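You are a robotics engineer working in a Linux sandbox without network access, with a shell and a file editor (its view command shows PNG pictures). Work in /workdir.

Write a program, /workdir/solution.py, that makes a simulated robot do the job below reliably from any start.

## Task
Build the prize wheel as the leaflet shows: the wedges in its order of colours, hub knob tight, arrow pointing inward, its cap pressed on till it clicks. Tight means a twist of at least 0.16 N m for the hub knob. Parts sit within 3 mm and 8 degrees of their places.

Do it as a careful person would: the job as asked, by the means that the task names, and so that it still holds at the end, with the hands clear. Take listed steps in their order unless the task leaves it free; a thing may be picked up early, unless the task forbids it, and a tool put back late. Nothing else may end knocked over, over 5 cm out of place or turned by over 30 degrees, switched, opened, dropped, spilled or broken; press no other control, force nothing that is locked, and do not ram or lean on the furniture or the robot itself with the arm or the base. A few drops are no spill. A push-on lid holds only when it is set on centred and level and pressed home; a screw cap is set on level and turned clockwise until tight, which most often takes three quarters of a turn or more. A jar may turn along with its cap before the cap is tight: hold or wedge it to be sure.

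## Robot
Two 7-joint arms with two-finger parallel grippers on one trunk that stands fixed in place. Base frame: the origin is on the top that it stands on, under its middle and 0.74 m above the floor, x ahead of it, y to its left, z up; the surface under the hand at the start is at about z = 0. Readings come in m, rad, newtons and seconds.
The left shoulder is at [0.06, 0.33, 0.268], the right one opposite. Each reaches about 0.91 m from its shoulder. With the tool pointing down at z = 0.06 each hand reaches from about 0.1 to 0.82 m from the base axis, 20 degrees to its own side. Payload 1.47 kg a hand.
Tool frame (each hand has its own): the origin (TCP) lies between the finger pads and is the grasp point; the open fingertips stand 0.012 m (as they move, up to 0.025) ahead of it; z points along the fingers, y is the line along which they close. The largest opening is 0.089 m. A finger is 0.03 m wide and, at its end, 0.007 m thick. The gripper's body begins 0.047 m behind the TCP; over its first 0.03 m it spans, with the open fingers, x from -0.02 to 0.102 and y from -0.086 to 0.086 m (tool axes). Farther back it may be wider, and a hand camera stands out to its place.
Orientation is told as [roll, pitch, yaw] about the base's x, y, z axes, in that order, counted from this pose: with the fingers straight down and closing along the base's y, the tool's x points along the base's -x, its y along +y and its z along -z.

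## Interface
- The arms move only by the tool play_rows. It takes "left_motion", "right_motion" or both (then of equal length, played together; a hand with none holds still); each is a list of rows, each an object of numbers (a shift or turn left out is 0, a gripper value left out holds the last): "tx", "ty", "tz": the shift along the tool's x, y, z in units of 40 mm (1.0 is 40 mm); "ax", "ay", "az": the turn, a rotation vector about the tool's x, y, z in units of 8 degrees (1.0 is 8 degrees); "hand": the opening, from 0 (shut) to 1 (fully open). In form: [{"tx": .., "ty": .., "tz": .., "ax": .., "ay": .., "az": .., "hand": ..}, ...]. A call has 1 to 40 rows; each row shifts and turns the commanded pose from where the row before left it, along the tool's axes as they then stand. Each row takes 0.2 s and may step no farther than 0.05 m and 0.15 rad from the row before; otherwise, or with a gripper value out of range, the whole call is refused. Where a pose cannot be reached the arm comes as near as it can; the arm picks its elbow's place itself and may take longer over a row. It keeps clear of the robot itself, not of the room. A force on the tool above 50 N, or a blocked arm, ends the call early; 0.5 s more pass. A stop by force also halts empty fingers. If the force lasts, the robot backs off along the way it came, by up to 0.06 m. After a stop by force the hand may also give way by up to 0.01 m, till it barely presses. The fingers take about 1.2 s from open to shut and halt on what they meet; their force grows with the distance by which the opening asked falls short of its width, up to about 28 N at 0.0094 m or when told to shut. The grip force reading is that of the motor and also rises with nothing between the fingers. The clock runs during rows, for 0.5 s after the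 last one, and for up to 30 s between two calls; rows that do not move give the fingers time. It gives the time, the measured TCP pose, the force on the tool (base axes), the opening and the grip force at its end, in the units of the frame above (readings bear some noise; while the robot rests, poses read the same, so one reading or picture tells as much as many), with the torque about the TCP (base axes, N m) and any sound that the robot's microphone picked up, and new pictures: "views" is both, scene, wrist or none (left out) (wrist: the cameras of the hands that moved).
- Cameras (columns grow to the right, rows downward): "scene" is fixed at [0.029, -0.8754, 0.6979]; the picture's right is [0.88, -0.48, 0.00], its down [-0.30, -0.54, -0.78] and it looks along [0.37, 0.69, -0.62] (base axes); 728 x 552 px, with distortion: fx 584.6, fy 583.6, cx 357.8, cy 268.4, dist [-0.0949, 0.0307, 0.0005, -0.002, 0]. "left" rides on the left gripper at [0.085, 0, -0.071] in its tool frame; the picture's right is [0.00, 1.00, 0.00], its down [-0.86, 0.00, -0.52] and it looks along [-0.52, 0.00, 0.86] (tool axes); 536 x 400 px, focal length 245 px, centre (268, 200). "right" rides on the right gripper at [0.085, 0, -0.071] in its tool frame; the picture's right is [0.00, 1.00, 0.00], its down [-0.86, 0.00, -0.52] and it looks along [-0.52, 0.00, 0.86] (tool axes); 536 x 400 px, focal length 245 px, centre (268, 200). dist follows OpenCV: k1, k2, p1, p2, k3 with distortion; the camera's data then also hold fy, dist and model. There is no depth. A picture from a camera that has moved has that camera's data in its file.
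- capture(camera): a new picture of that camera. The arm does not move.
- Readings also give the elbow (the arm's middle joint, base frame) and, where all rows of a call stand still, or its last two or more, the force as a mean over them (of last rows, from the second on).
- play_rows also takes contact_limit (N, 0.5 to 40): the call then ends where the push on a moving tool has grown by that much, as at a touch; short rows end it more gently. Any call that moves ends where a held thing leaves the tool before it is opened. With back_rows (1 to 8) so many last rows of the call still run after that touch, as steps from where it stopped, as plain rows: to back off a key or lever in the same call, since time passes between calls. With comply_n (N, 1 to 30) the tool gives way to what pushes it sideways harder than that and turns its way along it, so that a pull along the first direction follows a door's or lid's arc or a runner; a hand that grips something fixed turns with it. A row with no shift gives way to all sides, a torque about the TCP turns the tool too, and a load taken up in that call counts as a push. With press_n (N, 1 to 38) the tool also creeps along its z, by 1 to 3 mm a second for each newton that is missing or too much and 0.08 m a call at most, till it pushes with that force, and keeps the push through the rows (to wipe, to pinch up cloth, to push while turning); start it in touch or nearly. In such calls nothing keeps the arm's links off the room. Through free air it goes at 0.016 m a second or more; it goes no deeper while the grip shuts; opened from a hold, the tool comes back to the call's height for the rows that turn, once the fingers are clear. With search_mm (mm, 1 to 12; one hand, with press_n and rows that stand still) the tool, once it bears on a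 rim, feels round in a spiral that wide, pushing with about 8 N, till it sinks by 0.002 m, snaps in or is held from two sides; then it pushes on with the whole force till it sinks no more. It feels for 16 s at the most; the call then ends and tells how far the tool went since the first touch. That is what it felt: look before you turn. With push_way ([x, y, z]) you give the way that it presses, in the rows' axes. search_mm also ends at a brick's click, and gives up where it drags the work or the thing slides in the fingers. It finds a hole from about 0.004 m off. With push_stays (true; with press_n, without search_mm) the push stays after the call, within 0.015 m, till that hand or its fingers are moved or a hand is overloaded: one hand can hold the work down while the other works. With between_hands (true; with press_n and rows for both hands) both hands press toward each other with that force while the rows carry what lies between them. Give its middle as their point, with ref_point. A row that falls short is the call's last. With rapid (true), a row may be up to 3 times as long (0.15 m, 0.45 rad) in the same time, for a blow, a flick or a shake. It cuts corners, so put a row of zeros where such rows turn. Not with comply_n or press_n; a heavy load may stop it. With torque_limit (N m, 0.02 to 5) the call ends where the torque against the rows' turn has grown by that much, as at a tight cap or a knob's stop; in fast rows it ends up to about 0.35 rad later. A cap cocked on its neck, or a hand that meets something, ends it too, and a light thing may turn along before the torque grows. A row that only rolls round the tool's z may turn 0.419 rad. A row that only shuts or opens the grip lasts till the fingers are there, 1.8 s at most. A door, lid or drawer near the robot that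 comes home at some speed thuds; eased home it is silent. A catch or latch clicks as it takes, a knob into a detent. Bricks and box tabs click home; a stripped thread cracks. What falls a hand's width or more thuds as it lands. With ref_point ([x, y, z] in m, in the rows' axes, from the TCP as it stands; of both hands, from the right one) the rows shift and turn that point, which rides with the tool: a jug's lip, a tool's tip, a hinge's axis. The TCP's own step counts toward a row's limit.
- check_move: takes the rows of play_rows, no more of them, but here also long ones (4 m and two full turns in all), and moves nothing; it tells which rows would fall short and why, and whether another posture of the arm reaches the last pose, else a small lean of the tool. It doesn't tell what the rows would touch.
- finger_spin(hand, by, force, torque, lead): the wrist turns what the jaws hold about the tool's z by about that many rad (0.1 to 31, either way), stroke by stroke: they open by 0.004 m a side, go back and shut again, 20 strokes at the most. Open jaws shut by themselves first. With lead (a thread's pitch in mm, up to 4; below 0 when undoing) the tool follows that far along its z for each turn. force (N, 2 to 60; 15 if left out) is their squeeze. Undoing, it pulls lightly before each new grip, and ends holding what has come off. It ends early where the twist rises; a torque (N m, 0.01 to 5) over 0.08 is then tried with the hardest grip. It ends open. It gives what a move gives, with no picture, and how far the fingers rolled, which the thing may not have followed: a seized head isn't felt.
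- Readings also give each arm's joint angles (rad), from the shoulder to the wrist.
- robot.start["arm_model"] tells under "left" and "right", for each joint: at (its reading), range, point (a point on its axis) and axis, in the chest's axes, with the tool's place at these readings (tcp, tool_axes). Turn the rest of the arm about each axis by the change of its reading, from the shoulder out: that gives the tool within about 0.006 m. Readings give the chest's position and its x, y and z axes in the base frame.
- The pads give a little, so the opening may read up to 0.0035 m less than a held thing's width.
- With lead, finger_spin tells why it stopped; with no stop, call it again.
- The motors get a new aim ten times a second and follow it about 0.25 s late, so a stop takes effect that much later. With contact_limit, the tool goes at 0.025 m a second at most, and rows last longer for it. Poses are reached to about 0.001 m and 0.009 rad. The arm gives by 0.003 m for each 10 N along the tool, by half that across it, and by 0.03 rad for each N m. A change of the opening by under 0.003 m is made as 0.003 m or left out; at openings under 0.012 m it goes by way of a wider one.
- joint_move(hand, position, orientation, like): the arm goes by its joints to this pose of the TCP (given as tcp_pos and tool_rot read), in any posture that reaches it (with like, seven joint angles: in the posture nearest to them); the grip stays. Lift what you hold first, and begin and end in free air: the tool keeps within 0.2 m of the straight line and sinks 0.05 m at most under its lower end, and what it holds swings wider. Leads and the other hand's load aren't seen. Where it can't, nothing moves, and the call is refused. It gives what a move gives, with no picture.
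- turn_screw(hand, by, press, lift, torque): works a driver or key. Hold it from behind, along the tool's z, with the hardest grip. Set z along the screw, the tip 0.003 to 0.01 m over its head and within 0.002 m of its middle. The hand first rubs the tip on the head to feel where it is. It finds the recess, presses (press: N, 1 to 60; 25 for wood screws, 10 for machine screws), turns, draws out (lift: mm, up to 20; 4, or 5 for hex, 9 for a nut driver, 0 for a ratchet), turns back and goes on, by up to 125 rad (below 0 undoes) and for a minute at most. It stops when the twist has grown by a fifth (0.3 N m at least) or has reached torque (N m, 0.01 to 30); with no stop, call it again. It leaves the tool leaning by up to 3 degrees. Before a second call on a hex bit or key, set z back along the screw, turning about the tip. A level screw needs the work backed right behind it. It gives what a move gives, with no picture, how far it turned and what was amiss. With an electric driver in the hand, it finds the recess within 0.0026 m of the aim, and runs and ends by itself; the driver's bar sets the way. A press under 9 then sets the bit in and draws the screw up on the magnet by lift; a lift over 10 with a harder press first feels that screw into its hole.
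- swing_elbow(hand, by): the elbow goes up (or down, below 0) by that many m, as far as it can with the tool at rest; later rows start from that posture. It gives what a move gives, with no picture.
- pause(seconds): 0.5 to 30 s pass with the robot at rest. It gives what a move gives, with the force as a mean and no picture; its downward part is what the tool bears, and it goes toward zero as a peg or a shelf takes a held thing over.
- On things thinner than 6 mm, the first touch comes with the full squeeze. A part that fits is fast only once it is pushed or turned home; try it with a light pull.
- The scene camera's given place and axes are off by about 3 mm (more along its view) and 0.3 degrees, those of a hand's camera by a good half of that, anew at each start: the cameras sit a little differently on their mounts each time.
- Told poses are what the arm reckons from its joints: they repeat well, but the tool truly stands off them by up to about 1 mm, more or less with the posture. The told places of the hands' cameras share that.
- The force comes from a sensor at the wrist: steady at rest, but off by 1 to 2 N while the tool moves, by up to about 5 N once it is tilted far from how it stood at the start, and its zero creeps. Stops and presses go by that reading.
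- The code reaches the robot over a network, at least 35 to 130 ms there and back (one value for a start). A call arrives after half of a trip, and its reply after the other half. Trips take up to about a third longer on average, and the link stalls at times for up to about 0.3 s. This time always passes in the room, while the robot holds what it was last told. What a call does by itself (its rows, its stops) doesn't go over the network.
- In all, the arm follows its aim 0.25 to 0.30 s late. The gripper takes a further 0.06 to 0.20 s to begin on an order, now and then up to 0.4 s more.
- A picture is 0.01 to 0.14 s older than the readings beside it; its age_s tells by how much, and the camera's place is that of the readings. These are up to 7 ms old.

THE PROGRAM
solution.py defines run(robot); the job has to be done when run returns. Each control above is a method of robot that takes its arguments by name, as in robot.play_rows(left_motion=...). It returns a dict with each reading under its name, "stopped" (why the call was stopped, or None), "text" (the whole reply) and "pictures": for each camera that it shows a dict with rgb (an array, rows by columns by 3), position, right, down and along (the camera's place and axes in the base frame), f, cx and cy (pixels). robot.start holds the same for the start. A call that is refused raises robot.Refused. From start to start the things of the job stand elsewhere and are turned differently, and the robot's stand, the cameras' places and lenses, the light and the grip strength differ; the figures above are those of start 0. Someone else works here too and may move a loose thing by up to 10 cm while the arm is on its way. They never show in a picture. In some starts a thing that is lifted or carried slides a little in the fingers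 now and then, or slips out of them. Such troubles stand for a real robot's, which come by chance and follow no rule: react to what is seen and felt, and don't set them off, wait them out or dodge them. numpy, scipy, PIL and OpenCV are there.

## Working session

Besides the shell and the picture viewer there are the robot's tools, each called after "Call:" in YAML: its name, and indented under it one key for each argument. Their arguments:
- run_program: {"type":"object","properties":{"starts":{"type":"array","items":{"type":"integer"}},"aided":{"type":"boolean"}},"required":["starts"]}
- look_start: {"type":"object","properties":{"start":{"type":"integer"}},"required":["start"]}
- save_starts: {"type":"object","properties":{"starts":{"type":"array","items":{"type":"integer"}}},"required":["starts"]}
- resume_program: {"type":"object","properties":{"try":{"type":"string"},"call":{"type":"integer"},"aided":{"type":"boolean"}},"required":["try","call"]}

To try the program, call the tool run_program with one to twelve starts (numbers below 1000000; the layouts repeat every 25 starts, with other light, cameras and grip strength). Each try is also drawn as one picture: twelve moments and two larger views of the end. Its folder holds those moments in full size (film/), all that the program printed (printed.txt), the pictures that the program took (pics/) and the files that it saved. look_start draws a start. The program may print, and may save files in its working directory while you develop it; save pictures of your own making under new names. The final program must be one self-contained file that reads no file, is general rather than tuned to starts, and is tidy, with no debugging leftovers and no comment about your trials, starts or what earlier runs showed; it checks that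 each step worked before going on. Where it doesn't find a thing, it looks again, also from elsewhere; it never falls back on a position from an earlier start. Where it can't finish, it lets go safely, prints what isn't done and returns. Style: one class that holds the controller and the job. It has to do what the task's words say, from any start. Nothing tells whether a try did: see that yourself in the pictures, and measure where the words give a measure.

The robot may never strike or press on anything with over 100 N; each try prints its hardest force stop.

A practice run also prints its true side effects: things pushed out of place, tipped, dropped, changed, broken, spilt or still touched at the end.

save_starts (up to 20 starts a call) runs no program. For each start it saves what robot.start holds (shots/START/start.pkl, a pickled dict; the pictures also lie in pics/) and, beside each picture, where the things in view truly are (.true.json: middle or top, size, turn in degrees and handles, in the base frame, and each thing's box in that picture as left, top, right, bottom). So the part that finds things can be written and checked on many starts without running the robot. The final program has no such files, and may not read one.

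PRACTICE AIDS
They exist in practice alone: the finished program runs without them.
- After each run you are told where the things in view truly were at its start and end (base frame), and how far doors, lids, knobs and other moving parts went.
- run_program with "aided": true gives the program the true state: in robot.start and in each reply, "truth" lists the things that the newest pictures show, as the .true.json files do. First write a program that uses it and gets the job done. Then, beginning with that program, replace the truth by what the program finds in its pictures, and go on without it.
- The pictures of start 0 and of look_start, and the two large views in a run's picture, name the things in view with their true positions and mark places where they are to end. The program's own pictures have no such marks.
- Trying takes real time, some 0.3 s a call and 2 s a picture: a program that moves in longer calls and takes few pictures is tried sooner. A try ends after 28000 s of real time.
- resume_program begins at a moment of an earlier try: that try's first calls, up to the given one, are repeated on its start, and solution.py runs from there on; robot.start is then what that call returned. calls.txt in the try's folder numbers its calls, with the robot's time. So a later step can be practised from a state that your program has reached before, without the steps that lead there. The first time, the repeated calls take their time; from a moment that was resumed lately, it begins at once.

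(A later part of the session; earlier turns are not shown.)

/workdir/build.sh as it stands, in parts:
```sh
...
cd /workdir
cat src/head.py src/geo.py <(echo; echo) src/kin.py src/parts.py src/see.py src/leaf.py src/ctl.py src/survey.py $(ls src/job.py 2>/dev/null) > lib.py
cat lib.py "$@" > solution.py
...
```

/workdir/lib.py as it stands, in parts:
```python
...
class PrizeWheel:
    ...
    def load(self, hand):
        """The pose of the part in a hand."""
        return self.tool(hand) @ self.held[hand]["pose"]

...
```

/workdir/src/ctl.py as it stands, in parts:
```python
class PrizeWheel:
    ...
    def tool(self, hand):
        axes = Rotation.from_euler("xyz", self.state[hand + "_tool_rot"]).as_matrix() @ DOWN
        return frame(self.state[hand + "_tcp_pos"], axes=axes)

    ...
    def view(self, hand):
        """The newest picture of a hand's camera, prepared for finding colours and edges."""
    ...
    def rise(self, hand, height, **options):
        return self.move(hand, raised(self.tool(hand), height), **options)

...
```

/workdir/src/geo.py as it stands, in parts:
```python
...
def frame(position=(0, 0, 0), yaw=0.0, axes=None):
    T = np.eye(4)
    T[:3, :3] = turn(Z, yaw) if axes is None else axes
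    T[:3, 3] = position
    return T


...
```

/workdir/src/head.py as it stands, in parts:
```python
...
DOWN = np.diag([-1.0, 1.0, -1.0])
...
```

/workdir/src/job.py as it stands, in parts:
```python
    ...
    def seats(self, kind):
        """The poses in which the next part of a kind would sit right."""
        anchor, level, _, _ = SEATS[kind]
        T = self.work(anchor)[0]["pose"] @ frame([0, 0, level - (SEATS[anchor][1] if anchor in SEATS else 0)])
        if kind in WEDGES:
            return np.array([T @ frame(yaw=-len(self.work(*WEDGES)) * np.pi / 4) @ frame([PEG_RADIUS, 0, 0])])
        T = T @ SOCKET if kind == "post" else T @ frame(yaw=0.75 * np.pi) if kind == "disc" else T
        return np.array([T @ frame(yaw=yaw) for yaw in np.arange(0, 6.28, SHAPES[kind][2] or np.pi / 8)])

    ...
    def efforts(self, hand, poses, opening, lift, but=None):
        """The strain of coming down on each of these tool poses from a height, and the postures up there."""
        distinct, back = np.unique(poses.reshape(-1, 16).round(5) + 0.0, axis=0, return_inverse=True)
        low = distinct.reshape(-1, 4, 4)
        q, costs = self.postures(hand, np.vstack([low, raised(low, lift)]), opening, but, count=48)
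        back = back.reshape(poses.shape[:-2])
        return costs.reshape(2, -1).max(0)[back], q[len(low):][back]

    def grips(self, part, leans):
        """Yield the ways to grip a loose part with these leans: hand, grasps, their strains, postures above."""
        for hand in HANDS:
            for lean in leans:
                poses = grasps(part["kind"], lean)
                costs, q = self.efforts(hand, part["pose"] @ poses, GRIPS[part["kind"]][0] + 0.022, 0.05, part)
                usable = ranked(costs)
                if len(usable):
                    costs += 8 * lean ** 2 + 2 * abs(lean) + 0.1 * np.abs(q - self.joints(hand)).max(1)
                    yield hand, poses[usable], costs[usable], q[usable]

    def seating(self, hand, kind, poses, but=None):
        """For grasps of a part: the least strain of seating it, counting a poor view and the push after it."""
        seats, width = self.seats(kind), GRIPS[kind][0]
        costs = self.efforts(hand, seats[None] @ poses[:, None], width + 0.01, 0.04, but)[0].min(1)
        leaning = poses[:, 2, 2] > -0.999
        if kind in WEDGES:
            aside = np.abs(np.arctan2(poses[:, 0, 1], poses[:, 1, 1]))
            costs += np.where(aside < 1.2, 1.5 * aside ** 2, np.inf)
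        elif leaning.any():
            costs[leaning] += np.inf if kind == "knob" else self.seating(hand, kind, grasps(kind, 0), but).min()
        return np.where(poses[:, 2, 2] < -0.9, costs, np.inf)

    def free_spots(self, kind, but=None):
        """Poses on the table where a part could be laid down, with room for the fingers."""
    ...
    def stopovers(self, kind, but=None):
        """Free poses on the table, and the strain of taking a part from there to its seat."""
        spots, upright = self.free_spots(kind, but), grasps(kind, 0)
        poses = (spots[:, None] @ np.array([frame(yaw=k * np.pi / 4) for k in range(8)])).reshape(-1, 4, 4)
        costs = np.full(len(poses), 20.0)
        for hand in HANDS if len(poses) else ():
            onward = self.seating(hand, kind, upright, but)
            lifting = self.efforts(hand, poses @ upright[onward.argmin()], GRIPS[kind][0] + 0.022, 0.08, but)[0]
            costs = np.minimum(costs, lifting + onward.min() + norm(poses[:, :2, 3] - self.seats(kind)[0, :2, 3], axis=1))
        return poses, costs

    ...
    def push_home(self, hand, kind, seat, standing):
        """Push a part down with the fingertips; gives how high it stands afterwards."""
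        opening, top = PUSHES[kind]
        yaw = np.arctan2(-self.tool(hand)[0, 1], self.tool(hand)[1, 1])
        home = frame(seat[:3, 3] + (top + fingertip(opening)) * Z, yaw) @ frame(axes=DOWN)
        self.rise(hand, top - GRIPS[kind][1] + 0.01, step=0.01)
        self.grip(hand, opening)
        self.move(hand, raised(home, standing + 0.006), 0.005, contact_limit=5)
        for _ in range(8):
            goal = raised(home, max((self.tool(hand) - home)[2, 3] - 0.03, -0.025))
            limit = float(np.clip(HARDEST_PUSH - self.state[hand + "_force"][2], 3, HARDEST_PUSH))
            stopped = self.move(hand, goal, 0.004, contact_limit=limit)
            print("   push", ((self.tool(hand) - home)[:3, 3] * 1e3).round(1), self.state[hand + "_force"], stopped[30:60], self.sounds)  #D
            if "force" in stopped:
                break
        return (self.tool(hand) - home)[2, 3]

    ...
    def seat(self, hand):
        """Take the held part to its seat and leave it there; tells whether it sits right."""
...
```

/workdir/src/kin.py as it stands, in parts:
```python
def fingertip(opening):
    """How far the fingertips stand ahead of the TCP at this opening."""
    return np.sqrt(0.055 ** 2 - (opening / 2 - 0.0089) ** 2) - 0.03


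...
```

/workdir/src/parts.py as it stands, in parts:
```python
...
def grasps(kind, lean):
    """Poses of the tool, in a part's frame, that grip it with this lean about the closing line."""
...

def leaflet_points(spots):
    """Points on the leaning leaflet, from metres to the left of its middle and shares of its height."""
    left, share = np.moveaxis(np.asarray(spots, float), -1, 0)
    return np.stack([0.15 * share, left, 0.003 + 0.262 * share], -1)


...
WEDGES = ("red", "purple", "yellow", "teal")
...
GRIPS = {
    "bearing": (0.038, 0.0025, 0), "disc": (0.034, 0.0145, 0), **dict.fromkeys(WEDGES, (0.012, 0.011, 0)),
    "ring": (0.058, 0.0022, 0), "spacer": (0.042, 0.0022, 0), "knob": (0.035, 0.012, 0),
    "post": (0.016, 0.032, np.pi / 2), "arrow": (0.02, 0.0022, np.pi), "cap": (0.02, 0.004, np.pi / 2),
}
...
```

```bash
cd /workdir && sed -n 226,250p src/job.py; cat src/kin.py; cat sh.py pv.py rl.py
```

```text
            lifting = self.efforts(hand, poses @ upright[onward.argmin()], GRIPS[kind][0] + 0.022, 0.08, but)[0]
            costs = np.minimum(costs, lifting + onward.min() + norm(poses[:, :2, 3] - self.seats(kind)[0, :2, 3], axis=1))
        return poses, costs

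    def plans(self, part):
        """Ways to take up a part, the easiest first: cost, hand, grasp, and whether it can then be seated."""
        kind, found, stops = part["kind"], [], None
        for leans in ((0,), (-0.2, 0.2, -0.4, 0.35), (-0.6, -0.8)):
            options = list(self.grips(part, leans))
            for hand, poses, costs, _ in options:
                costs = costs + self.seating(hand, kind, poses, part)
                found += [(costs[k], hand, poses[k], True) for k in ranked(costs)[:3]]
            for hand, poses, costs, _ in sorted(options, key=lambda option: option[2].min()):
                for k in ranked(costs)[:2]:
                    if costs[k] + STOPOVER < min([plan[0] for plan in found] + [np.inf]):
                        spots, onward = stops = stops or self.stopovers(kind, part)
                        if len(spots):
                            there = self.efforts(hand, spots @ poses[k], GRIPS[kind][0] + 0.012, 0.08, part)[0]
                            found.append((costs[k] + STOPOVER + (there + onward).min(), hand, poses[k], False))
            found = sorted((plan for plan in found if np.isfinite(plan[0])), key=lambda plan: plan[0])
            if found and found[0][0] < 2:
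                break
        return found

    def approach(self, hand, goal, lifts, opening, but=None):
def fingertip(opening):
    """How far the fingertips stand ahead of the TCP at this opening."""
    return np.sqrt(0.055 ** 2 - (opening / 2 - 0.0089) ** 2) - 0.03


def arm_geometry(model, chest):
    """An arm's links as they lie with all its joints at zero."""
    R, shift, points, axes = np.eye(3), np.array(chest, float), [], []
    for axis, point, angle in zip(np.array(model["axis"]), np.array(model["point"]), model["at"]):
        points.append(R @ point + shift)
        axes.append(R @ axis)
        back = turn(axis / norm(axis), -angle)
        shift, R = shift + R @ (point - back @ point), R @ back
    links = np.diff([points[1], points[3], points[4], R @ model["tcp"] + shift], axis=0) * [1, 0, 1]
    return {"shoulder": points[1], "links": links, "sign": np.round(np.sum(axes, 1)),
            "limits": np.array(model["range"])}


def forward(arm, postures):
    """For rows of joint angles: the tool's poses, and balls (centre, radius) that enclose the links."""
    q, (upper, fore, hand) = np.atleast_2d(postures) * arm["sign"], arm["links"]
    A = turn(Z, q[:, 0]) @ turn(Y, q[:, 1]) @ turn(Z, q[:, 2])
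    B = A @ turn(Y, q[:, 3])
    C = B @ turn(Z, q[:, 4]) @ turn(Y, q[:, 5])
    elbow = arm["shoulder"] + A @ upper
    wrist = elbow + B @ fore
    tool = np.tile(np.eye(4), (len(q), 1, 1))
    tool[:, :3, :3], tool[:, :3, 3] = C @ turn(Z, q[:, 6] + np.pi), wrist + C @ hand
    centres = [arm["shoulder"] + A @ (upper * [0, 0, share]) for share in (0.4, 0.7)] + [elbow]
    centres += [elbow + B @ (fore * [1, 0, share]) for share in (0.2, 0.45, 0.7)]
    centres += [wrist, wrist + C @ (hand * X)]
    radii = np.tile([0.075, 0.06, 0.085, 0.055, 0.055, 0.06, 0.06, 0.06], (len(q), 1))
    return tool, np.dstack([np.stack(centres, 1), radii])


def inverse(arm, poses, count=90):
    """Joint angles for these tool poses, for many places of the elbow, and the pose that each is for."""
    upper, fore, hand = arm["links"]
    index = np.repeat(np.arange(len(poses)), count)
    roll = np.tile(np.linspace(0, 2 * np.pi, count, endpoint=False), len(poses))
    x, y, z, tcp = np.moveaxis(poses[index, :3], -1, 0)
    x6 = np.cos(roll)[:, None] * x + np.sin(roll)[:, None] * y
    wrist = tcp - hand[2] * z - hand[0] * x6 - arm["shoulder"]
    with np.errstate(invalid="ignore"):
        q4 = np.arccos((np.sum(wrist ** 2, 1) - upper @ upper - fore @ fore) / (2 * norm(upper) * norm(fore)))
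        q4 += np.arctan2(upper[0], upper[2]) - np.arctan2(fore[0], fore[2])
        across = upper[0] * np.cos(q4) - upper[2] * np.sin(q4) + fore[0]
        along = upper[0] * np.sin(q4) + upper[2] * np.cos(q4) + fore[2]
        a, b = np.sum(wrist * x6, 1), np.sum(wrist * z, 1)
        q6 = np.arctan2(-a, b) - np.arccos(along / np.hypot(a, b))
    z5 = np.cos(q6)[:, None] * z - np.sin(q6)[:, None] * x6
    x5 = np.cross(np.cross(z, x6), z5)
    x4 = (wrist - along[:, None] * z5) / across[:, None]
    y4 = np.cross(z5, x4)
    z3 = np.cos(q4)[:, None] * z5 - np.sin(q4)[:, None] * x4
    q = np.c_[np.arctan2(z3[:, 1], z3[:, 0]), np.arccos(np.clip(z3[:, 2], -1, 1)),
              np.arctan2(y4[:, 2], -np.cross(y4, z3)[:, 2]), q4,
              np.arctan2(np.sum(x5 * y4, 1), np.sum(x5 * x4, 1)), q6, np.pi - roll]
    q = np.vstack([q, q * [1, -1, 1, 1, 1, 1, 1] + [np.pi, 0, np.pi, 0, 0, 0, 0]]) * arm["sign"]
    centre = arm["limits"].mean(1)
    q = wrap(q - centre) + centre
    usable = joint_margin(arm, q).min(1) > 0.06
    return np.tile(index, 2)[usable], q[usable]


def joint_margin(arm, postures):
    return np.minimum(postures - arm["limits"][:, 0], arm["limits"][:, 1] - postures)


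def hand_balls(opening, load=()):
    """Balls in the tool's frame that enclose the hand, its camera, and a part given by its corners."""
    balls = [(0, 0, -0.2, 0.048), (0, 0, -0.15, 0.048), (0, 0, -0.1, 0.045), (-0.04, 0, -0.15, 0.035),
             (0.055, 0, -0.11, 0.025)] + [(0.082, y, -0.069, 0.022) for y in (-0.045, -0.015, 0.015, 0.045)]
    for side in (1, -1):
        tip, y = fingertip(opening), side * opening / 2
        balls += [(0, side * 0.03, -0.075, 0.028), (0, y + side * 0.018, tip - 0.066, 0.022)]
        balls += [(x, y + side * radius, tip - back, radius)
                  for x in (-0.01, 0, 0.01) for back, radius in ((0.004, 0.004), (0.016, 0.005), (0.032, 0.006))]
    return np.array(balls + [(*corner, 0) for corner in load])


def carried(poses, balls):
    """Balls given in the tool's frame, at each of these poses."""
    centres = np.einsum("nij,mj->nmi", poses[:, :3, :3], balls[:, :3]) + poses[:, None, :3, 3]
    return np.dstack([centres, np.tile(balls[:, 3], (len(poses), 1))])


def bounds(corners, T=np.eye(4), slant=-Z):
    """Ten planes that enclose these corners at pose T, as rows of outward normal and offset."""
    normals = np.vstack([np.c_[circle(1, count=8), np.zeros(8)], Z, slant]) @ T[:3, :3].T
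    return np.c_[normals, (apply(T, corners) @ normals.T).max(0)]


def pillar(centre, radius, low, high):
    return prism(circle(radius, centre[:2], 16), low, high, 1)[1]


def gap_to_solids(balls, solids):
    """For each set of balls, its least distance from the solids, each given by its planes."""
    centres, gap = balls[..., :3].reshape(-1, 3).T, np.ones(balls.shape[0] * balls.shape[1])
    for planes in solids:
        gap = np.minimum(gap, (planes[:, :3] @ centres - planes[:, 3:]).max(0))
    return (gap.reshape(balls.shape[:2]) - balls[..., 3]).min(1)


def gap_to_balls(balls, others):
    """For each set of balls, its least distance from the others."""
    distance = norm(balls[:, :, None, :3] - others[..., None, :, :3], axis=-1)
    return (distance - balls[:, :, None, 3] - others[..., None, :, 3]).min((1, 2))


def strain(gap, wanted):
    """A cost that is nil with the wanted room, grows as it shrinks, and is endless without any."""
    return np.where(gap > 0, 3 * np.maximum(1 - gap / wanted, 0) ** 2, np.inf)


def ranked(costs):
    return np.argsort(costs)[:np.isfinite(costs).sum()]


def between(start, goal, step=0.04):
    """Postures on the even way from one to another."""
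    return np.linspace(start, goal, int(np.abs((goal - start) * [1, 1, 1, 1, 0.6, 0.6, 0.3]).max() / step) + 3)


def other(hand):
    return HANDS[hand == "left"]


def box(low, high):
    return np.stack(np.meshgrid(*zip(low, high)), -1).reshape(-1, 3)


import sys,pickle,cv2,numpy as np,glob
run=glob.glob('/workdir/runs/'+sys.argv[1]+'*')[0];S=pickle.load(open(run+'/shown.pkl','rb'));cols=int(sys.argv[2]);idx=[]
for a in sys.argv[3:]:
    idx+=list(range(len(S)))[slice(*[int(x) if x else None for x in a.split(':')])] if ':' in a else [int(a)]
ims=[cv2.imdecode(S[i],1) for i in idx]
while len(ims)%cols: ims.append(ims[0]*0)
cv2.imwrite('/workdir/tmp/a.png',np.vstack([np.hstack(ims[j:j+cols]) for j in range(0,len(ims),cols)]));print(len(S))
import sys,pickle,cv2,numpy as np,glob
# pv.py RUN cols scale x0,y0,x1,y1 calls...
run=glob.glob('/workdir/runs/'+sys.argv[1]+'*')[0];L=pickle.load(open(run+'/log.pkl','rb'))
if len(sys.argv)==2:
    print([(i,list(r['pictures'])[0][0]) for i,(n,k,r) in enumerate(L) if r and r.get('pictures')]);sys.exit()
cols=int(sys.argv[2]);sc=float(sys.argv[3]);x0,y0,x1,y1=map(int,sys.argv[4].split(','));ims=[]
for c in sys.argv[5:]:
    P=L[int(c)][2]['pictures'];im=[p for k,p in P.items() if k!='scene'][0]['rgb'][y0:y1,x0:x1,::-1]
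    im=cv2.resize((255*(im/255.)**.75).astype(np.uint8),None,fx=sc,fy=sc,interpolation=cv2.INTER_CUBIC);cv2.putText(im,c,(2,14),0,.5,(255,255,255),1);ims.append(im)
while len(ims)%cols: ims.append(ims[0]*0)
cv2.imwrite('/workdir/tmp/a.png',np.vstack([np.hstack(ims[j:j+cols]) for j in range(0,len(ims),cols)]))
from ds import *
def load(run):
    run=glob.glob('/workdir/runs/'+run+'*')[0];L=pickle.load(open(run+'/log.pkl','rb'))
    class R: start=L[0][2]
    w=PrizeWheel(R);V={}
    for i,(n,k,r) in enumerate(L):
        if not r: continue
        w.state=r
        for h in (r.get('pictures') or {}):
            if h in HANDS: v=w.view(h);v['hand']=h;v['opening']=w.opening(h);V[i if i else h]=v
    return w,L,V
def picks(L,V,kinds):
    out=[]
    G=[i for i,(n,k,r) in enumerate(L) if n=='play_rows' and any(k.get(h+'_motion')==[{'hand':0.0}] for h in HANDS)]
    for g,kind in zip(G,kinds):
        c=[i for i in V if isinstance(i,int) and i<g][-2:];a,b=V[c[0]],V[c[1]]
        s=[(sc,T) for _,T,sc in sightings(a,[kind],lambda p:norm(p[:2]-b['tool'][:2,3])<.1) if norm(T[:2,3]-b['tool'][:2,3])<.03]
        out.append((kind,max(s,key=lambda x:x[0])[1],c,g))
    return out
ORDER=['bearing','disc']+list(WEDGES)*2+['ring','spacer','knob','post','arrow','cap']
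```

```bash
cd /workdir && python3 - <<'E'
import re
p='src/job.py';s=open(p).read()
s=s.replace('''        """For grasps of a part: the least strain of seating it, counting a poor view and the push after it."""''','''        """For grasps of a part: the least strain of seating it, counting a poor view."""''')
s=s.replace('''        leaning = poses[:, 2, 2] > -0.999
        if kind in WEDGES:''','''        if kind in WEDGES:''')
s=s.replace('''        elif leaning.any():
            costs[leaning] += np.inf if kind == "knob" else self.seating(hand, kind, grasps(kind, 0), but).min()
        return np.where(poses[:, 2, 2] < -0.9, costs, np.inf)''','''        return np.where(poses[:, 2, 2] < (-0.999 if kind == "knob" else -0.9), costs, np.inf)''')
s=s.replace('(-0.6, -0.8)):','(-0.6, -0.8, -1.0)):')
s=s.replace('''        spots, upright = self.free_spots(kind, but), grasps(kind, 0)
''','''        spots, grips = self.free_spots(kind, but), np.vstack([grasps(kind, lean) for lean in (0, -0.2, 0.2, 0.35)])
''')
s=s.replace('''            onward = self.seating(hand, kind, upright, but)
            lifting = self.efforts(hand, poses @ upright[onward.argmin()], GRIPS[kind][0] + 0.022, 0.08, but)[0]''','''            onward = self.seating(hand, kind, grips, but) + lean_cost(grips)
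            lifting = self.efforts(hand, poses @ grips[onward.argmin()], GRIPS[kind][0] + 0.022, 0.08, but)[0]''')
s=s.replace("costs += 8 * lean ** 2 + 2 * abs(lean) + 0.1","costs += lean_cost(poses) + 0.1")
s=s.replace('''        yaw = np.arctan2(-self.tool(hand)[0, 1], self.tool(hand)[1, 1])
        home = frame(seat[:3, 3] + (top + fingertip(opening)) * Z, yaw) @ frame(axes=DOWN)
        self.rise(hand, top - GRIPS[kind][1] + 0.01, step=0.01)''','''        axes = self.tool(hand)[:3, :3]
        lowest = [-0.013 * np.clip(np.round(axes[2, 0] / 0.2), -1, 1), 0, fingertip(opening)]
        home = frame(seat[:3, 3] + top * Z - axes @ lowest, axes=axes)
        self.rise(hand, top - GRIPS[kind][1] + 0.01, step=0.01)''')
open(p,'w').write(s)
p='src/parts.py';s=open(p).read()
s=s.replace('''def leaflet_points(spots):''','''def lean_cost(poses):
    """How much these tool poses are disliked for not standing upright."""
    lean = np.arccos(np.clip(-poses[:, 2, 2], -1, 1))
    return 8 * lean ** 2 + 2 * lean


def leaflet_points(spots):''')
open(p,'w').write(s)
E
./build.sh dev_job.py && (python3 t13.py 1 13 & python3 t13.py 9 14; wait)
```

```text
9 moves 45 105s cpu 9 bear? | disc r1.1 | red l0.9 | purp l2.1/-0.2 | yell l5.0/-0.3 | teal l1.2 | red l1.2 | purp l1.7 | yell r5.2/-0.3 | teal l1.2 | ring r1.0 | spac? | knob r0.1 | post l0.2 | arro r0.8 | cap r8.0/-0.3
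14 moves 44 110s cpu 30 bear r2.1 | disc r1.0 | red l0.9 | purp r2.1 | yell r5.4/-0.2 | teal r1.5 | red r1.4 | purp r2.9/0.2 | yell r1.7 | teal l2.0/-0.2!! | ring r1.0 | spac r9.2/0.8R r0.2 | knob r0.1 | post r0.2 | arro r0.8 | cap?
1 moves 55 137s cpu 50 bear r2.5/-0.2 | disc r1.5 | red r3.0/-0.2 | purp r4.0/-0.4 | yell l3.9/-0.2 | teal l1.7! | red r1.4 | purp r2.3/0.2 | yell r2.0/0.2 | teal r1.3 | ring r1.6 | spac r0.5 | knob r4.0/-0.2R r0.1 | post l2.3/-0.3 | arro r5.6/-0.3 | cap r2.5/-0.3
13 moves 52 112s cpu 9 bear l3.9/-0.3 | disc r1.5 | red l3.1/-0.2 | purp l1.5 | yell l6.1/-0.3 | teal r1.5/0.2 | red l1.1 | purp r1.2 | yell l1.2 | teal l1.3 | ring r1.0 | spac r0.2 | knob r0.2 | post r0.1 | arro r19.0/1.0R r0.5 | cap?
```

Call:
run_program:
  starts: [27,29,30,32]

```text
start 27: the program ran to its end; ended at 60 s after 32 calls; force stops 0; side effects: none; picture: runs/015_start27/film.png
truly, at the start (base frame, m): wheel base middle [0.418, -0.027, 0.042], turned -96.0 degrees; thrust bearing middle [0.184, -0.386, 0.006], turned -11.0 degrees; wheel disc middle [0.41, -0.314, 0.015], turned -87.0 degrees; teal wedge middle [0.352, 0.258, 0.013], turned -112.0 degrees; purple wedge middle [0.562, 0.26, 0.013], turned 96.0 degrees; red wedge middle [0.239, 0.216, 0.013], turned -87.0 degrees; teal wedge middle [0.587, 0.423, 0.013], turned -52.0 degrees; yellow wedge middle [0.192, -0.082, 0.013], turned -175.0 degrees; red wedge middle [0.327, 0.474, 0.013], turned 178.0 degrees; keeper ring middle [0.147, -0.483, 0.006], turned -155.0 degrees; brass spacer middle [0.427, -0.5, 0.005], turned -30.0 degrees; pointer post middle [0.514, 0.139, 0.037], turned -93.0 degrees; pointer arrow middle [0.244, -0.56, 0.005], turned 130.0 degrees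; hub knob middle [0.2, -0.21, 0.014], turned 82.0 degrees; pointer cap middle [0.696, -0.394, 0.008], turned -54.0 degrees; leaflet middle [0.683, -0.02, 0.133], turned -90.0 degrees
truly, at the end (base frame, m): wheel base middle [0.418, -0.027, 0.042], turned -96.0 degrees; thrust bearing middle [0.418, -0.027, 0.073], turned 96.0 degrees; wheel disc middle [0.41, -0.314, 0.015], turned -87.0 degrees; teal wedge middle [0.352, 0.258, 0.013], turned -112.0 degrees; yellow wedge middle [0.215, 0.418, 0.013], turned -164.0 degrees; purple wedge middle [0.562, 0.26, 0.013], turned 96.0 degrees; red wedge middle [0.239, 0.216, 0.013], turned -87.0 degrees; teal wedge middle [0.587, 0.423, 0.013], turned -52.0 degrees; yellow wedge middle [0.192, -0.082, 0.013], turned -175.0 degrees; red wedge middle [0.327, 0.474, 0.013], turned 178.0 degrees; keeper ring middle [0.147, -0.483, 0.006], turned -155.0 degrees; brass spacer middle [0.427, -0.5, 0.005], turned -30.0 degrees; pointer post middle [0.514, 0.139, 0.037], turned -93.0 degrees; pointer arrow middle [0.244, -0.56, 0.005], turned 130.0 degrees; hub knob middle [0.2, -0.21, 0.014], turned 82.0 degrees; pointer cap middle [0.696, -0.394, 0.008], turned -54.0 degrees
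wall 111 cpu 12 built 2 (why)
                       ^^^^^^^^^^^^^^^^^^^^^^^^^^^^
KeyboardInterrupt: does not sit

start 29: the program ran to its end; ended at 54 s after 30 calls; force stops 0; side effects: none; picture: runs/015_start29/film.png
truly, at the start (base frame, m): wheel base middle [0.363, 0.075, 0.042], turned -87.0 degrees; thrust bearing middle [0.148, 0.061, 0.006], turned 73.0 degrees; wheel disc middle [0.384, -0.208, 0.015], turned -77.0 degrees; teal wedge middle [0.372, 0.274, 0.013], turned -34.0 degrees; yellow wedge middle [0.296, 0.583, 0.013], turned -71.0 degrees; purple wedge middle [0.401, 0.535, 0.013], turned -91.0 degrees; red wedge middle [0.165, 0.253, 0.013], turned 117.0 degrees; teal wedge middle [0.557, 0.557, 0.013], turned -135.0 degrees; yellow wedge middle [0.183, 0.392, 0.013], turned -66.0 degrees; purple wedge middle [0.317, 0.407, 0.013], turned 179.0 degrees; red wedge middle [0.601, 0.414, 0.013], turned 97.0 degrees; keeper ring middle [0.164, -0.155, 0.006], turned 175.0 degrees; brass spacer middle [0.275, -0.395, 0.005], turned 88.0 degrees; pointer post middle [0.493, 0.228, 0.037], turned -92.0 degrees; pointer arrow middle [0.422, -0.457, 0.005], turned -68.0 degrees; hub knob middle [0.174, -0.258, 0.014], turned 71.0 degrees
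truly, at the end (base frame, m): wheel base middle [0.363, 0.075, 0.042], turned -87.0 degrees; thrust bearing middle [0.363, 0.074, 0.071], turned 76.0 degrees; wheel disc middle [0.384, -0.208, 0.015], turned -77.0 degrees; teal wedge middle [0.372, 0.274, 0.013], turned -34.0 degrees; purple wedge middle [0.401, 0.535, 0.013], turned -91.0 degrees; red wedge middle [0.165, 0.253, 0.013], turned 117.0 degrees; teal wedge middle [0.557, 0.557, 0.013], turned -135.0 degrees; yellow wedge middle [0.183, 0.392, 0.013], turned -66.0 degrees; purple wedge middle [0.317, 0.407, 0.013], turned 179.0 degrees; red wedge middle [0.601, 0.414, 0.013], turned 97.0 degrees; keeper ring middle [0.164, -0.155, 0.006], turned 175.0 degrees; brass spacer middle [0.275, -0.395, 0.005], turned 88.0 degrees; pointer post middle [0.493, 0.228, 0.037], turned -92.0 degrees; pointer arrow middle [0.422, -0.457, 0.005], turned -68.0 degrees; hub knob middle [0.174, -0.258, 0.014], turned 71.0 degrees; pointer cap middle [0.402, -0.384, 0.008], turned -127.0 degrees
wall 100 cpu 11 built 2 (why)
                       ^^^^^^^^^^^^^^^^^^^^^^^^^^^^
KeyboardInterrupt: does not sit

start 30: the program ran to its end; ended at 123 s after 100 calls; force stops 0; side effects: pw bearing is still touched; picture: runs/015_start30/film.png
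truly, at the start (base frame, m): wheel base middle [0.406, 0.075, 0.042], turned -96.0 degrees; wheel disc middle [0.444, -0.2, 0.015], turned -80.0 degrees; teal wedge middle [0.397, 0.267, 0.013], turned 0.0 degrees; yellow wedge middle [0.29, 0.529, 0.013], turned 142.0 degrees; purple wedge middle [0.394, 0.409, 0.013], turned 15.0 degrees; red wedge middle [0.166, 0.208, 0.013], turned -172.0 degrees; teal wedge middle [0.624, 0.542, 0.013], turned 21.0 degrees; yellow wedge middle [0.219, 0.321, 0.013], turned 105.0 degrees; purple wedge middle [0.453, 0.52, 0.013], turned -171.0 degrees; red wedge middle [0.6, 0.366, 0.013], turned -113.0 degrees; brass spacer middle [0.165, -0.308, 0.005], turned -115.0 degrees; pointer post middle [0.409, 0.336, 0.037], turned -82.0 degrees; pointer arrow middle [0.436, -0.407, 0.005], turned -165.0 degrees; hub knob middle [0.354, -0.38, 0.014], turned -16.0 degrees; pointer cap middle [0.654, -0.189, 0.008], turned 34.0 degrees; leaflet middle [0.682, 0.077, 0.133], turned -90.0 degrees
truly, at the end (base frame, m): wheel base middle [0.406, 0.075, 0.042], turned -96.0 degrees; thrust bearing middle [0.405, 0.078, 0.105], turned 144.0 degrees; wheel disc middle [0.444, -0.2, 0.015], turned -80.0 degrees; teal wedge middle [0.397, 0.267, 0.013], turned 0.0 degrees; yellow wedge middle [0.29, 0.529, 0.013], turned 142.0 degrees; purple wedge middle [0.394, 0.409, 0.013], turned 15.0 degrees; red wedge middle [0.166, 0.208, 0.013], turned -172.0 degrees; yellow wedge middle [0.219, 0.321, 0.013], turned 105.0 degrees; purple wedge middle [0.453, 0.52, 0.013], turned -171.0 degrees; red wedge middle [0.6, 0.366, 0.013], turned -113.0 degrees; keeper ring middle [0.142, 0.044, 0.006], turned -114.0 degrees; pointer post middle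 [0.409, 0.336, 0.037], turned -82.0 degrees; pointer cap middle [0.654, -0.189, 0.008], turned 34.0 degrees; leaflet middle [0.682, 0.077, 0.133], turned -90.0 degrees; pad retainer middle [0.284, 0.71, 0.007], turned 180.0 degrees
wall 258 cpu 12 built 1 (why)
                       ^^^^^^^^^^^^^^^^^^^^^^^^^^^^
KeyboardInterrupt: not inserted

start 32: the program ran to its end; ended at 73 s after 37 calls; force stops 0; side effects: none; picture: runs/015_start32/film.png
truly, at the start (base frame, m): wheel base middle [0.406, 0.074, 0.042], turned -93.0 degrees; thrust bearing middle [0.256, -0.341, 0.006], turned 157.0 degrees; wheel disc middle [0.412, -0.221, 0.015], turned -88.0 degrees; teal wedge middle [0.272, 0.277, 0.013], turned 4.0 degrees; yellow wedge middle [0.154, 0.432, 0.013], turned 107.0 degrees; purple wedge middle [0.529, 0.348, 0.013], turned -177.0 degrees; red wedge middle [0.211, 0.099, 0.013], turned 57.0 degrees; teal wedge middle [0.612, 0.478, 0.013], turned -177.0 degrees; yellow wedge middle [0.356, 0.503, 0.013], turned 69.0 degrees; purple wedge middle [0.392, 0.294, 0.013], turned 171.0 degrees; red wedge middle [0.468, 0.502, 0.013], turned -107.0 degrees; keeper ring middle [0.291, -0.437, 0.006], turned -143.0 degrees; brass spacer middle [0.469, -0.448, 0.005], turned 162.0 degrees; pointer post middle [0.482, 0.244, 0.037], turned -64.0 degrees; pointer arrow middle [0.223, -0.139, 0.005], turned 1.0 degrees; hub knob middle [0.613, -0.425, 0.014], turned 0.0 degrees
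truly, at the end (base frame, m): wheel base middle [0.406, 0.074, 0.042], turned -93.0 degrees; thrust bearing middle [0.407, 0.073, 0.071], turned 131.0 degrees; wheel disc middle [0.412, -0.221, 0.015], turned -88.0 degrees; teal wedge middle [0.272, 0.277, 0.013], turned 4.0 degrees; yellow wedge middle [0.154, 0.432, 0.013], turned 107.0 degrees; purple wedge middle [0.529, 0.348, 0.013], turned -177.0 degrees; red wedge middle [0.211, 0.099, 0.013], turned 57.0 degrees; teal wedge middle [0.612, 0.478, 0.013], turned -177.0 degrees; yellow wedge middle [0.356, 0.503, 0.013], turned 69.0 degrees; purple wedge middle [0.392, 0.294, 0.013], turned 171.0 degrees; red wedge middle [0.468, 0.502, 0.013], turned -107.0 degrees; keeper ring middle [0.291, -0.437, 0.006], turned -143.0 degrees; brass spacer middle [0.469, -0.448, 0.005], turned 162.0 degrees; pointer post middle [0.482, 0.244, 0.037], turned -64.0 degrees; pointer arrow middle [0.223, -0.139, 0.005], turned 1.0 degrees; hub knob middle [0.613, -0.425, 0.014], turned 0.0 degrees
wall 127 cpu 14 built 2 (why)
                       ^^^^^^^^^^^^^^^^^^^^^^^^^^^^
KeyboardInterrupt: does not sit
```

```bash
cd /workdir; for s in 27 29 30 32; do echo == $s; grep -v '^  File\|^    [a-z^]\|^Trace\|^   *^' runs/015_start$s/out.txt | cut -c1-230 | grep -v '^stock'; done
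```

```text
== 27
socket votes [0.18, 0.21, 0.83, 0.26]
t=23.5 c11 bearing right 4.41 direct lean -0.35 yaw -2.75
   seen 0.85 [-0.8  0.8  0.  -0.   0.   0. ]
   at grasp 0.74 [ 183.7 -386.9    0.3   -0.     0.     0. ] [ 0.4 -0.4  0.7  2.3 -1.  -2. ] 
   in hand 0.68 [ 0.5 -0.   0.2  0.2  0.6 -0. ] 0.77 [  2.1  -0.8   1.3  -7.  -12.1  -0. ] 0.0371
   sight base 0.87 [ 0.1  1.8  1.2  0.4 -0.   0.5] 0.3
   in hand 0.69 [ 0.  -0.1  0.2  0.1  0.6  0. ] 0.78 [  0.9  -0.8   1.    7.  -28.8  -0. ] 0.0371
   sight base 0.86 [ 0.1  0.2  0.2 -0.3  0.1 -0.8] 0.4
   lower 0 [ 0.7 -0.1 50.2 -2.7  5.9 -4.1] [0.2, 0.9, 0.0] [0.05, -0.03, 0.02] stopped in row 1
   firmly [ 0.8 -0.2 49.2 -2.7  5.9 -4.1] [-0.3, 0.8, 0.7] 
   push [ 1.3  3.5 46.8] [-0.3, -0.6, 2.0]  the force on the tool changed 
   sight base 0.81 [-0.3 -0.1 -0.2  0.1 -0.1 -0. ] 0.3
         ~~~~~~~^^
    ~~~~~~~~^^^^^^
         ~~~~~~~~~^^^^^^
                 ~~~~~~~~^^^^^^^^^^^^^^^^
KeyboardInterrupt: does not sit
== 29
socket votes [0.17, 0.17, 0.18, 0.89]
t=19.2 c9 bearing left 2.33 direct lean -0.2 yaw -2.75
   seen 0.84 [ 0.8 -0.1 -0.   0.   0.  -0. ]
   at grasp 0.91 [147.   60.7   0.1  -0.    0.    0. ] [ 0.2  0.3 -0.7 -3.6 -1.  -3. ] 
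   in hand 0.79 [-0.4  0.   0.1 -0.1  0.1 -0. ] 0.99 [  2.   -0.9   1.8 -13.5 -15.4   0. ] 0.0377
   sight base 0.98 [-0.1 -2.9 -0.2 -0.4 -0.7 -2.3] 0.0
   in hand 0.97 [ 0. -0.  0. -0.  0.  0.] 0.97 [ 0.1 -0.   0.1 -0.7 -0.8  0. ] 0.0377
   sight base 1.0 [ 0.1  0.2  0.3 -0.1 -0.1  1. ] 0.3
   lower 0 [ 1.5 -0.5 47.9 -1.2 -5.5  2. ] [2.7, -0.4, -0.9] [-0.07, -0.07, 0.0] stopped in row 1
   firmly [ 1.5 -0.5 47.8 -1.3 -3.3  0.2] [0.6, -0.1, -0.1] 
   push [ 2.5 -3.4 44.7] [-0.3, 0.3, 0.3] the force on the tool changed  
   sight base 0.72 [-0.1 -0.2 -0.4  0.3  0.6 -1.6] -0.1
         ~~~~~~~^^
    ~~~~~~~~^^^^^^
         ~~~~~~~~~^^^^^^
                 ~~~~~~~~^^^^^^^^^^^^^^^^
KeyboardInterrupt: does not sit
== 30
socket votes [0.18, 0.15, 0.85, 0.15]
t=33.2 c16 bearing right 1.9 direct lean 0.0 yaw 2.75
   seen 0.78 [ 0.2 -0.7  0.  -0.   0.   0. ]
   at grasp 0.75 [170.6 -86.3   0.1  -0.    0.    0. ] [ 0.8 -0.1  0.1  0.  -1.   0.1] 
   in hand 0.64 [ 1.9  0.6 -0.  -0.2  0.3 -0. ] 0.75 [ 0.3  0.  -2.4  0.7  4.4  0. ] 0.037
   sight base 0.92 [-0.3  0.2  0.2  0.5  0.2 -0.1] -0.2
   in hand 0.67 [-0.   0.2 -0.  -0.1  0.2  0. ] 0.75 [-1.6 -0.6 -2.3 -7.   2.3  0. ] 0.037
   sight base 0.96 [-0.1 -0.1  0.3 -0.   0.1 -0.4] 0.1
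   lower 0 [ 0.8  0.7 54.2 -2.3 -1.3 -5.1] [-0.4, -0.6, 0.4] [-0.04, -0.01, 0.0] stopped in row 8
   in hand 0.63 [-0.1  0.  -0.  -0.1  0.2 -0. ] 0.74 [-1.6 -0.8 -2.3 -5.8  1.6  0. ] 0.037
   sight base 0.94 [-0.1  0.2  0.   0.   0.   0.1] 0.2
   lower 1 [ 1.3  0.5 53.4 -2.4 -1.1  3.8] [0.0, -0.3, 0.0] [-0.11, -0.03, 0.0] stopped in row 9
   lower 2 [ 1.2  0.6 54.9  7.8  3.1  3.8] [-0.2, 0.6, -0.6] [-0.06, -0.1, 0.02] stopped in row 4
   lower 3 [-0.4 -0.1 56.7 -3.3 -1.5 -5.2] [0.6, -0.4, 0.0] [-0.07, 0.0, 0.01] stopped in row 4
   lower 4 [ 1.1  0.2 54.9 -1.6 -3.   1.8] [1.7, -0.4, -1.6] [-0.1, -0.06, 0.01] stopped in row 5
   lower 5 [-0.1  0.6 56.4 -2.4 -1.1  3.8] [-0.1, -0.4, 0.2] [-0.04, -0.01, 0.01] stopped in row 4
   lower 6 [ 1.   0.7 54.6  2.2  0.8 -1.2] [0.5, 1.1, -0.6] [-0.01, -0.05, 0.01] stopped in row 5
   lower 7 [-1.1  0.  57.  -3.3 -1.5  1.8] [1.1, -2.4, 0.1] [-0.11, -0.03, 0.0] stopped in row 4
   lower 8 [ 1.   0.1 54.6  5.2 -1.2 -2.2] [0.1, 1.3, -0.5] [-0.04, -0.11, 0.01] stopped in row 5
   lower 9 [-0.9  0.1 55.5 -0.5 -0.4 -5.2] [-0.4, -0.8, -0.6] [-0.03, -0.04, 0.0] stopped in row 3
   lower 10 [ 0.5  0.4 53.3  0.2 -2.2  3.8] [0.0, 1.4, -1.2] [-0.03, -0.03, 0.01] stopped in row 5
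   lower 11 [-0.  -0.1 54.5 -0.6  5.  -7.2] [0.3, 0.1, 0.6] [-0.04, -0.02, 0.0] stopped in row 5
   lower 12 [ 2.3  1.2 57.6 -0.5 -0.4 -5.2] [-1.2, 1.5, -0.1] [0.02, -0.01, 0.0] stopped in row 3
   lower 13 [-0.8 -0.  55.1 -1.6 -3.  -3.2] [0.4, -0.2, 0.2] [-0.11, -0.02, 0.01] stopped in row 5
         ~~~~~~~^^
    ~~~~~~~~^^^^^^
         ~~~~~~~~~^^^^^^
    ~~~~~~~~^^^^^^^^^^^^^^^^
KeyboardInterrupt: not inserted
== 32
socket votes [0.22, 0.17, 0.17, 0.78]
t=39.2 c17 bearing left 2.43 direct lean -0.2 yaw 2.75
   seen 0.88 [-0.3 -0.4 -0.1  0.  -0.   0. ]
   at grasp 0.76 [ 256.5 -340.9   -0.4    0.    -0.     0. ] [-0.1  0.2  0.1 -3.8  1.   1.1] 
   in hand 0.97 [-0.2  0.   0.1  0.1 -0.2 -0. ] 0.97 [  1.6   0.7   1.5   9.3 -22.3   0. ] 0.0368
   sight base 0.94 [ 0.5 -1.2 -0.3 -0.1  0.1  3.7] -0.5
   in hand 0.95 [-0.  -0.   0.1  0.2 -0.2 -0. ] 0.97 [  1.5   0.6   1.2  12.  -14.5   0. ] 0.0368
   sight base 0.97 [-0.2 -0.  -0.1 -0.2  0.  -0.1] -0.6
   lower 0 [ 0.6 -0.2 50.  -1.4 -1.5  4.3] [1.7, -1.0, -2.6] [-0.07, -0.05, 0.0] stopped in row 1
   firmly [ 0.7 -0.2 49.3  0.4 -0.7  3.9] [0.6, 0.4, 0.1] 
   push [ 3.5 -1.3 45.3] [-0.7, -0.1, 1.7] the force on the tool changed  
   sight base 0.69 [-0.1  0.  -0.   0.   0.  -0.6] -0.6
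         ~~~~~~~^^
    ~~~~~~~~^^^^^^
         ~~~~~~~~~^^^^^^
                 ~~~~~~~~^^^^^^^^^^^^^^^^
KeyboardInterrupt: does not sit
```

```bash
cd /workdir && cat > lg.py <<'E'
import sys,pickle,glob,numpy as np
np.set_printoptions(precision=2,suppress=True,linewidth=220)
run=glob.glob('/workdir/runs/'+sys.argv[1]+'*')[0];L=pickle.load(open(run+'/log.pkl','rb'))
a,b=[int(x) if x else None for x in sys.argv[2].split(':')]
for i in list(range(len(L)))[a:b]:
    n,k,r=L[i];k=dict(k);h=k.get('hand') or ('left' if 'left_motion' in k else 'right')
    rows=k.pop(h+'_motion',None);d=''
    if rows:
        s=np.sum([[x.get(c,0) for c in('tx','ty','tz','ax','ay','az')] for x in rows],0)*[40,40,40,8,8,8]
        d=f"{len(rows)}r {s.round(1)} "+str([round(x['hand']*88.8,1) for x in rows if 'hand' in x] or '')
    for x in('hand','position','orientation','like'): k.pop(x,0)
    if r is None: print(i,n,'REFUSED');continue
    ex=[l for l in r['text'].split('\n') if 'heard' in l]
    print(i,f"t{r['t']}",n[:5],h[0],d,k or '',(np.array(r[h+'_tcp_pos'])*1e3).round(1),'F',r[h+'_force'],'T',r[h+'_torque'],'w',round(r[h+'_gripper_width']*1e3,1),(r['stopped'] or '')[:int(sys.argv[3]) if len(sys.argv)>3 else 130],*ex)
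E
python3 lg.py 015_start27 18: 300; python3 lg.py 015_start29 24: 300
```

```text
18 t40.4 play_ r 1r [0 0 0 0 0 0]  {'views': 'wrist'} [417.4 -26.9 132.5] F [-0.4, 0.1, -0.5] T [0.0, -0.04, 0.01] w 37.1 
19 t41.4 play_ r 1r [ 3.1  2.1  8.5 -0.2  0.2 -0.1]   [419.8 -26.6 123.9] F [-0.3, -0.1, -0.3] T [0.04, -0.03, 0.01] w 37.1 
20 t42.6 play_ r 3r [ 2.3 -0.3  8.2  0.  -0.4  0.2]  {'contact_limit': 5, 'views': 'wrist'} [419.1 -26.9 114.6] F [-0.2, 0.0, -0.5] T [0.01, -0.01, 0.0] w 37.1 
21 t43.6 play_ r 1r [-0.4  0.5  0.1  0.2  0.4 -0.3]   [419.6 -26.9 114.9] F [-0.3, -0.1, -0.3] T [0.04, -0.03, 0.01] w 37.1 
22 t44.4 play_ r 1r [-0.3  0.   0.4  0.1 -0.3  0.4]   [420.  -28.4 114.5] F [-0.3, 0.1, -0.3] T [0.0, -0.04, 0.01] w 37.1 
23 t45.2 play_ r 1r [ 0.9 -0.5 -0.4 -0.3  0.3 -0.1]   [419.6 -26.8 114.5] F [-0.3, -0.2, -0.4] T [0.04, -0.04, 0.01] w 37.1 
24 t46.1 play_ r 1r [-0.6  0.1  0.1 -0.  -0.3 -0.1]   [419.5 -27.3 114.6] F [-0.1, 0.1, -0.3] T [0.01, -0.02, 0.0] w 37.1 
25 t48.6 play_ r 35r [24.1 -0.6 64.8 -0.   0.  -0. ]  {'contact_limit': 5} [419.4 -26.5  99.6] F [0.2, 0.9, 0.0] T [0.05, -0.03, 0.02] w 37.1 stopped in row 10 (right hand): the force on the tool changed by as much as was asked; the commanded pose now lies on the row's line, as far along as the tool got
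26 t50.3 play_ r 28r [18.8 -0.4 50.8  0.   0.  -0. ]  {'contact_limit': 11} [419.4 -26.4  98.6] F [-0.3, 0.8, 0.7] T [0.04, 0.0, 0.01] w 37.1 stopped in row 5 (right hand): the force on the tool changed by as much as was asked; the commanded pose now lies on the row's line, as far along as the tool got
27 t51.5 play_ r 1r [0 0 0 0 0 0] [50.0]  [419.  -27.3  98.7] F [-0.2, -0.1, 0.3] T [0.05, -0.02, 0.0] w 50.6 
28 t52.5 play_ r 2r [ -6.8   0.1 -18.3   0.    0.   -0. ]   [419.4 -27.4 118.1] F [-0.3, 0.0, 0.3] T [0.03, -0.04, 0.01] w 50.6 
29 t54.0 play_ r 1r [0 0 0 0 0 0] [20.0]  [419.7 -27.8 118. ] F [-0.2, -0.1, 0.3] T [0.04, -0.03, 0.01] w 20.5 
30 t54.8 play_ r 1r [-2.9 -0.4  3.7  0.   0.  -0. ]  {'contact_limit': 5} [419.1 -31.5 115.3] F [-0.2, 0.1, 0.3] T [0.0, -0.02, 0.01] w 20.5 
31 t57.0 play_ r 8r [10.1 -0.4 28.2  0.   0.  -0. ]  {'contact_limit': 39.7} [420.2 -28.2 107.2] F [-0.3, -0.6, 2.0] T [0.02, 0.02, 0.02] w 19.8 stopped in row 8 (right hand): the force on the tool changed by as much as was asked; the commanded pose now lies on the row's line, as far along as the tool got
32 t60.0 play_ r 7r [-15.2   0.3 -42.4   0.   -0.    0. ] [88.8] {'views': 'wrist'} [420.1 -27.4 151.7] F [-0.3, -0.2, -0.1] T [0.03, -0.04, 0.02] w 89.0 
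24 t43.5 play_ l 26r [11.1  0.5 50.7 -0.   0.  -0. ]  {'contact_limit': 11} [358.9  74.8  96.3] F [0.6, -0.1, -0.1] T [-0.1, -0.05, 0.02] w 37.7 stopped in row 4 (left hand): the force on the tool changed by as much as was asked; the commanded pose now lies on the row's line, as far along as the tool got
25 t44.8 play_ l 1r [0 0 0 0 0 0] [50.0]  [357.9  74.9  96.6] F [-0.2, 0.1, 0.0] T [-0.02, -0.04, 0.0] w 50.0 
26 t45.8 play_ l 2r [ -4.2  -0.2 -19.    0.    0.   -0. ]   [358.3  76.  116.3] F [-0.3, 0.0, -0.5] T [0.01, -0.04, -0.01] w 50.0 
27 t47.2 play_ l 1r [0 0 0 0 0 0] [20.0]  [358.3  76.  116.2] F [-0.5, -0.2, -0.6] T [0.04, -0.05, -0.02] w 20.1 
28 t48.3 play_ l 2r [-3.3  1.1  3.7  0.   0.  -0. ]  {'contact_limit': 5} [353.8  75.8 113.4] F [-0.8, 0.3, -0.3] T [-0.01, -0.11, 0.0] w 20.1 
29 t50.5 play_ l 8r [ 6.7 -0.4 29.3  0.   0.   0.1]  {'contact_limit': 40.0} [356.7  72.9 104.2] F [-0.3, 0.3, 0.3] T [0.02, -0.04, 0.0] w 15.3 stopped in row 8 (left hand): the force on the tool changed by as much as was asked; the commanded pose now lies on the row's line, as far along as the tool got
30 t53.5 play_ l 7r [ -9.3  -0.7 -44.    0.   -0.    0. ] [88.8] {'views': 'wrist'} [356.4  73.3 149.1] F [-0.2, 0.0, -0.3] T [0.01, -0.02, 0.0] w 88.7 
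```

```bash
cd /workdir && ls runs/ | tr '\n' ' '; grep -n -i "push\|firm\|lower" runs/012_start3/out.txt | head -12 | cut -c1-220; cat runs/012_start3/calls.txt | sed -n 18,40p | cut -c1-200
```

```text
003_start19 004_start19 005_start19 006_start0 006_start1 006_start14 006_start21 007_start3 008_start3 009_start3 010_start3 011_start0 011_start3 012_start0 012_start3 013_start3 014_start3 015_start27 015_start29 015_start30 015_start32 13:   lower 49.7 [ 0.1 -0.2 49.7  6.4 -2.4 -1.6] [1.7, 2.4, -4.1] [0.01, -0.04, 0.01] stopped in row 9 (right hand): the force on the tool changed []
15:   push 39.9 [1.  2.7] [-6.5, -7.2, 25.9] [-0.29, 0.24, 0.0]  []
16:   push 10.8 [1.5 2.5] [-4.2, -3.4, 25.9] [-0.18, 0.2, 0.04]  []
17:   push 2.5 [1.7 2. ] [-0.4, -1.2, 2.0] [-0.01, 0.01, 0.0]  the force on the tool changed by as muc []
28:   lower 2.5 [ 0.3 -0.3  2.5 -3.8  0.3 -1.8] [0.1, -0.1, -1.7] [0.02, 0.01, -0.01] stopped in row 20 (right hand): the force on the tool change []
30:   push 2.6 [1.  0.2] [-0.4, -0.7, 2.1] [-0.05, 0.02, -0.01]  the force on the tool changed by as muc []
45:   lower 2.1 [ 0.2 -0.1  2.1 -2.1 -2.1  0.3] [0.2, -0.4, 0.7] [0.05, 0.03, 0.0] stopped in row 5 (left hand): the force on the tool changed  []
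62:   lower 6.5 [ 1.   0.1  6.5  0.4 -6.3 -3.9] [0.9, 0.6, 0.2] [0.02, -0.07, -0.02] stopped in row 4 (right hand): the force on the tool changed []
79:   lower 0.4 [-0.3  0.3  0.4 -0.3 -7.8  2.8] [0.2, 0.8, -0.1] [-0.1, 0.03, 0.01] stopped in row 4 (left hand): the force on the tool changed  []
96:   lower 1.1 [ 0.7  0.1  1.1  7.4 -0.8  1.9] [0.4, 0.6, 0.4] [-0.07, 0.02, -0.01] stopped in row 5 (left hand): the force on the tool changed  []
113:   lower 7.0 [ 0.2  1.7  7.   8.   5.7 -5.7] [0.7, -0.5, 0.0] [-0.15, -0.03, -0.08] stopped in row 4 (left hand): the force on the tool changed  []
130:   lower -0.2 [-0.3  0.5 -0.2 -4.3  1.2 -3.8] [-0.8, 1.3, 0.4] [-0.13, -0.03, 0.0] stopped in row 5 (left hand): the force on the tool changed  []
18 35.5 s play_rows
19 36.5 s play_rows
20 37.4 s play_rows
21 38.2 s play_rows
22 39.0 s play_rows
23 39.8 s play_rows
24 40.6 s play_rows
25 41.4 s play_rows
26 43.8 s play_rows
27 45.4 s play_rows
28 46.6 s play_rows
29 48.0 s play_rows
30 49.0 s play_rows
31 51.8 s play_rows
32 53.8 s play_rows
33 55.4 s play_rows
34 57.3 s play_rows
35 58.9 s play_rows
36 59.6 s play_rows
37 62.2 s joint_move
38 63.8 s play_rows
39 65.1 s play_rows
40 66.7 s play_rows
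```

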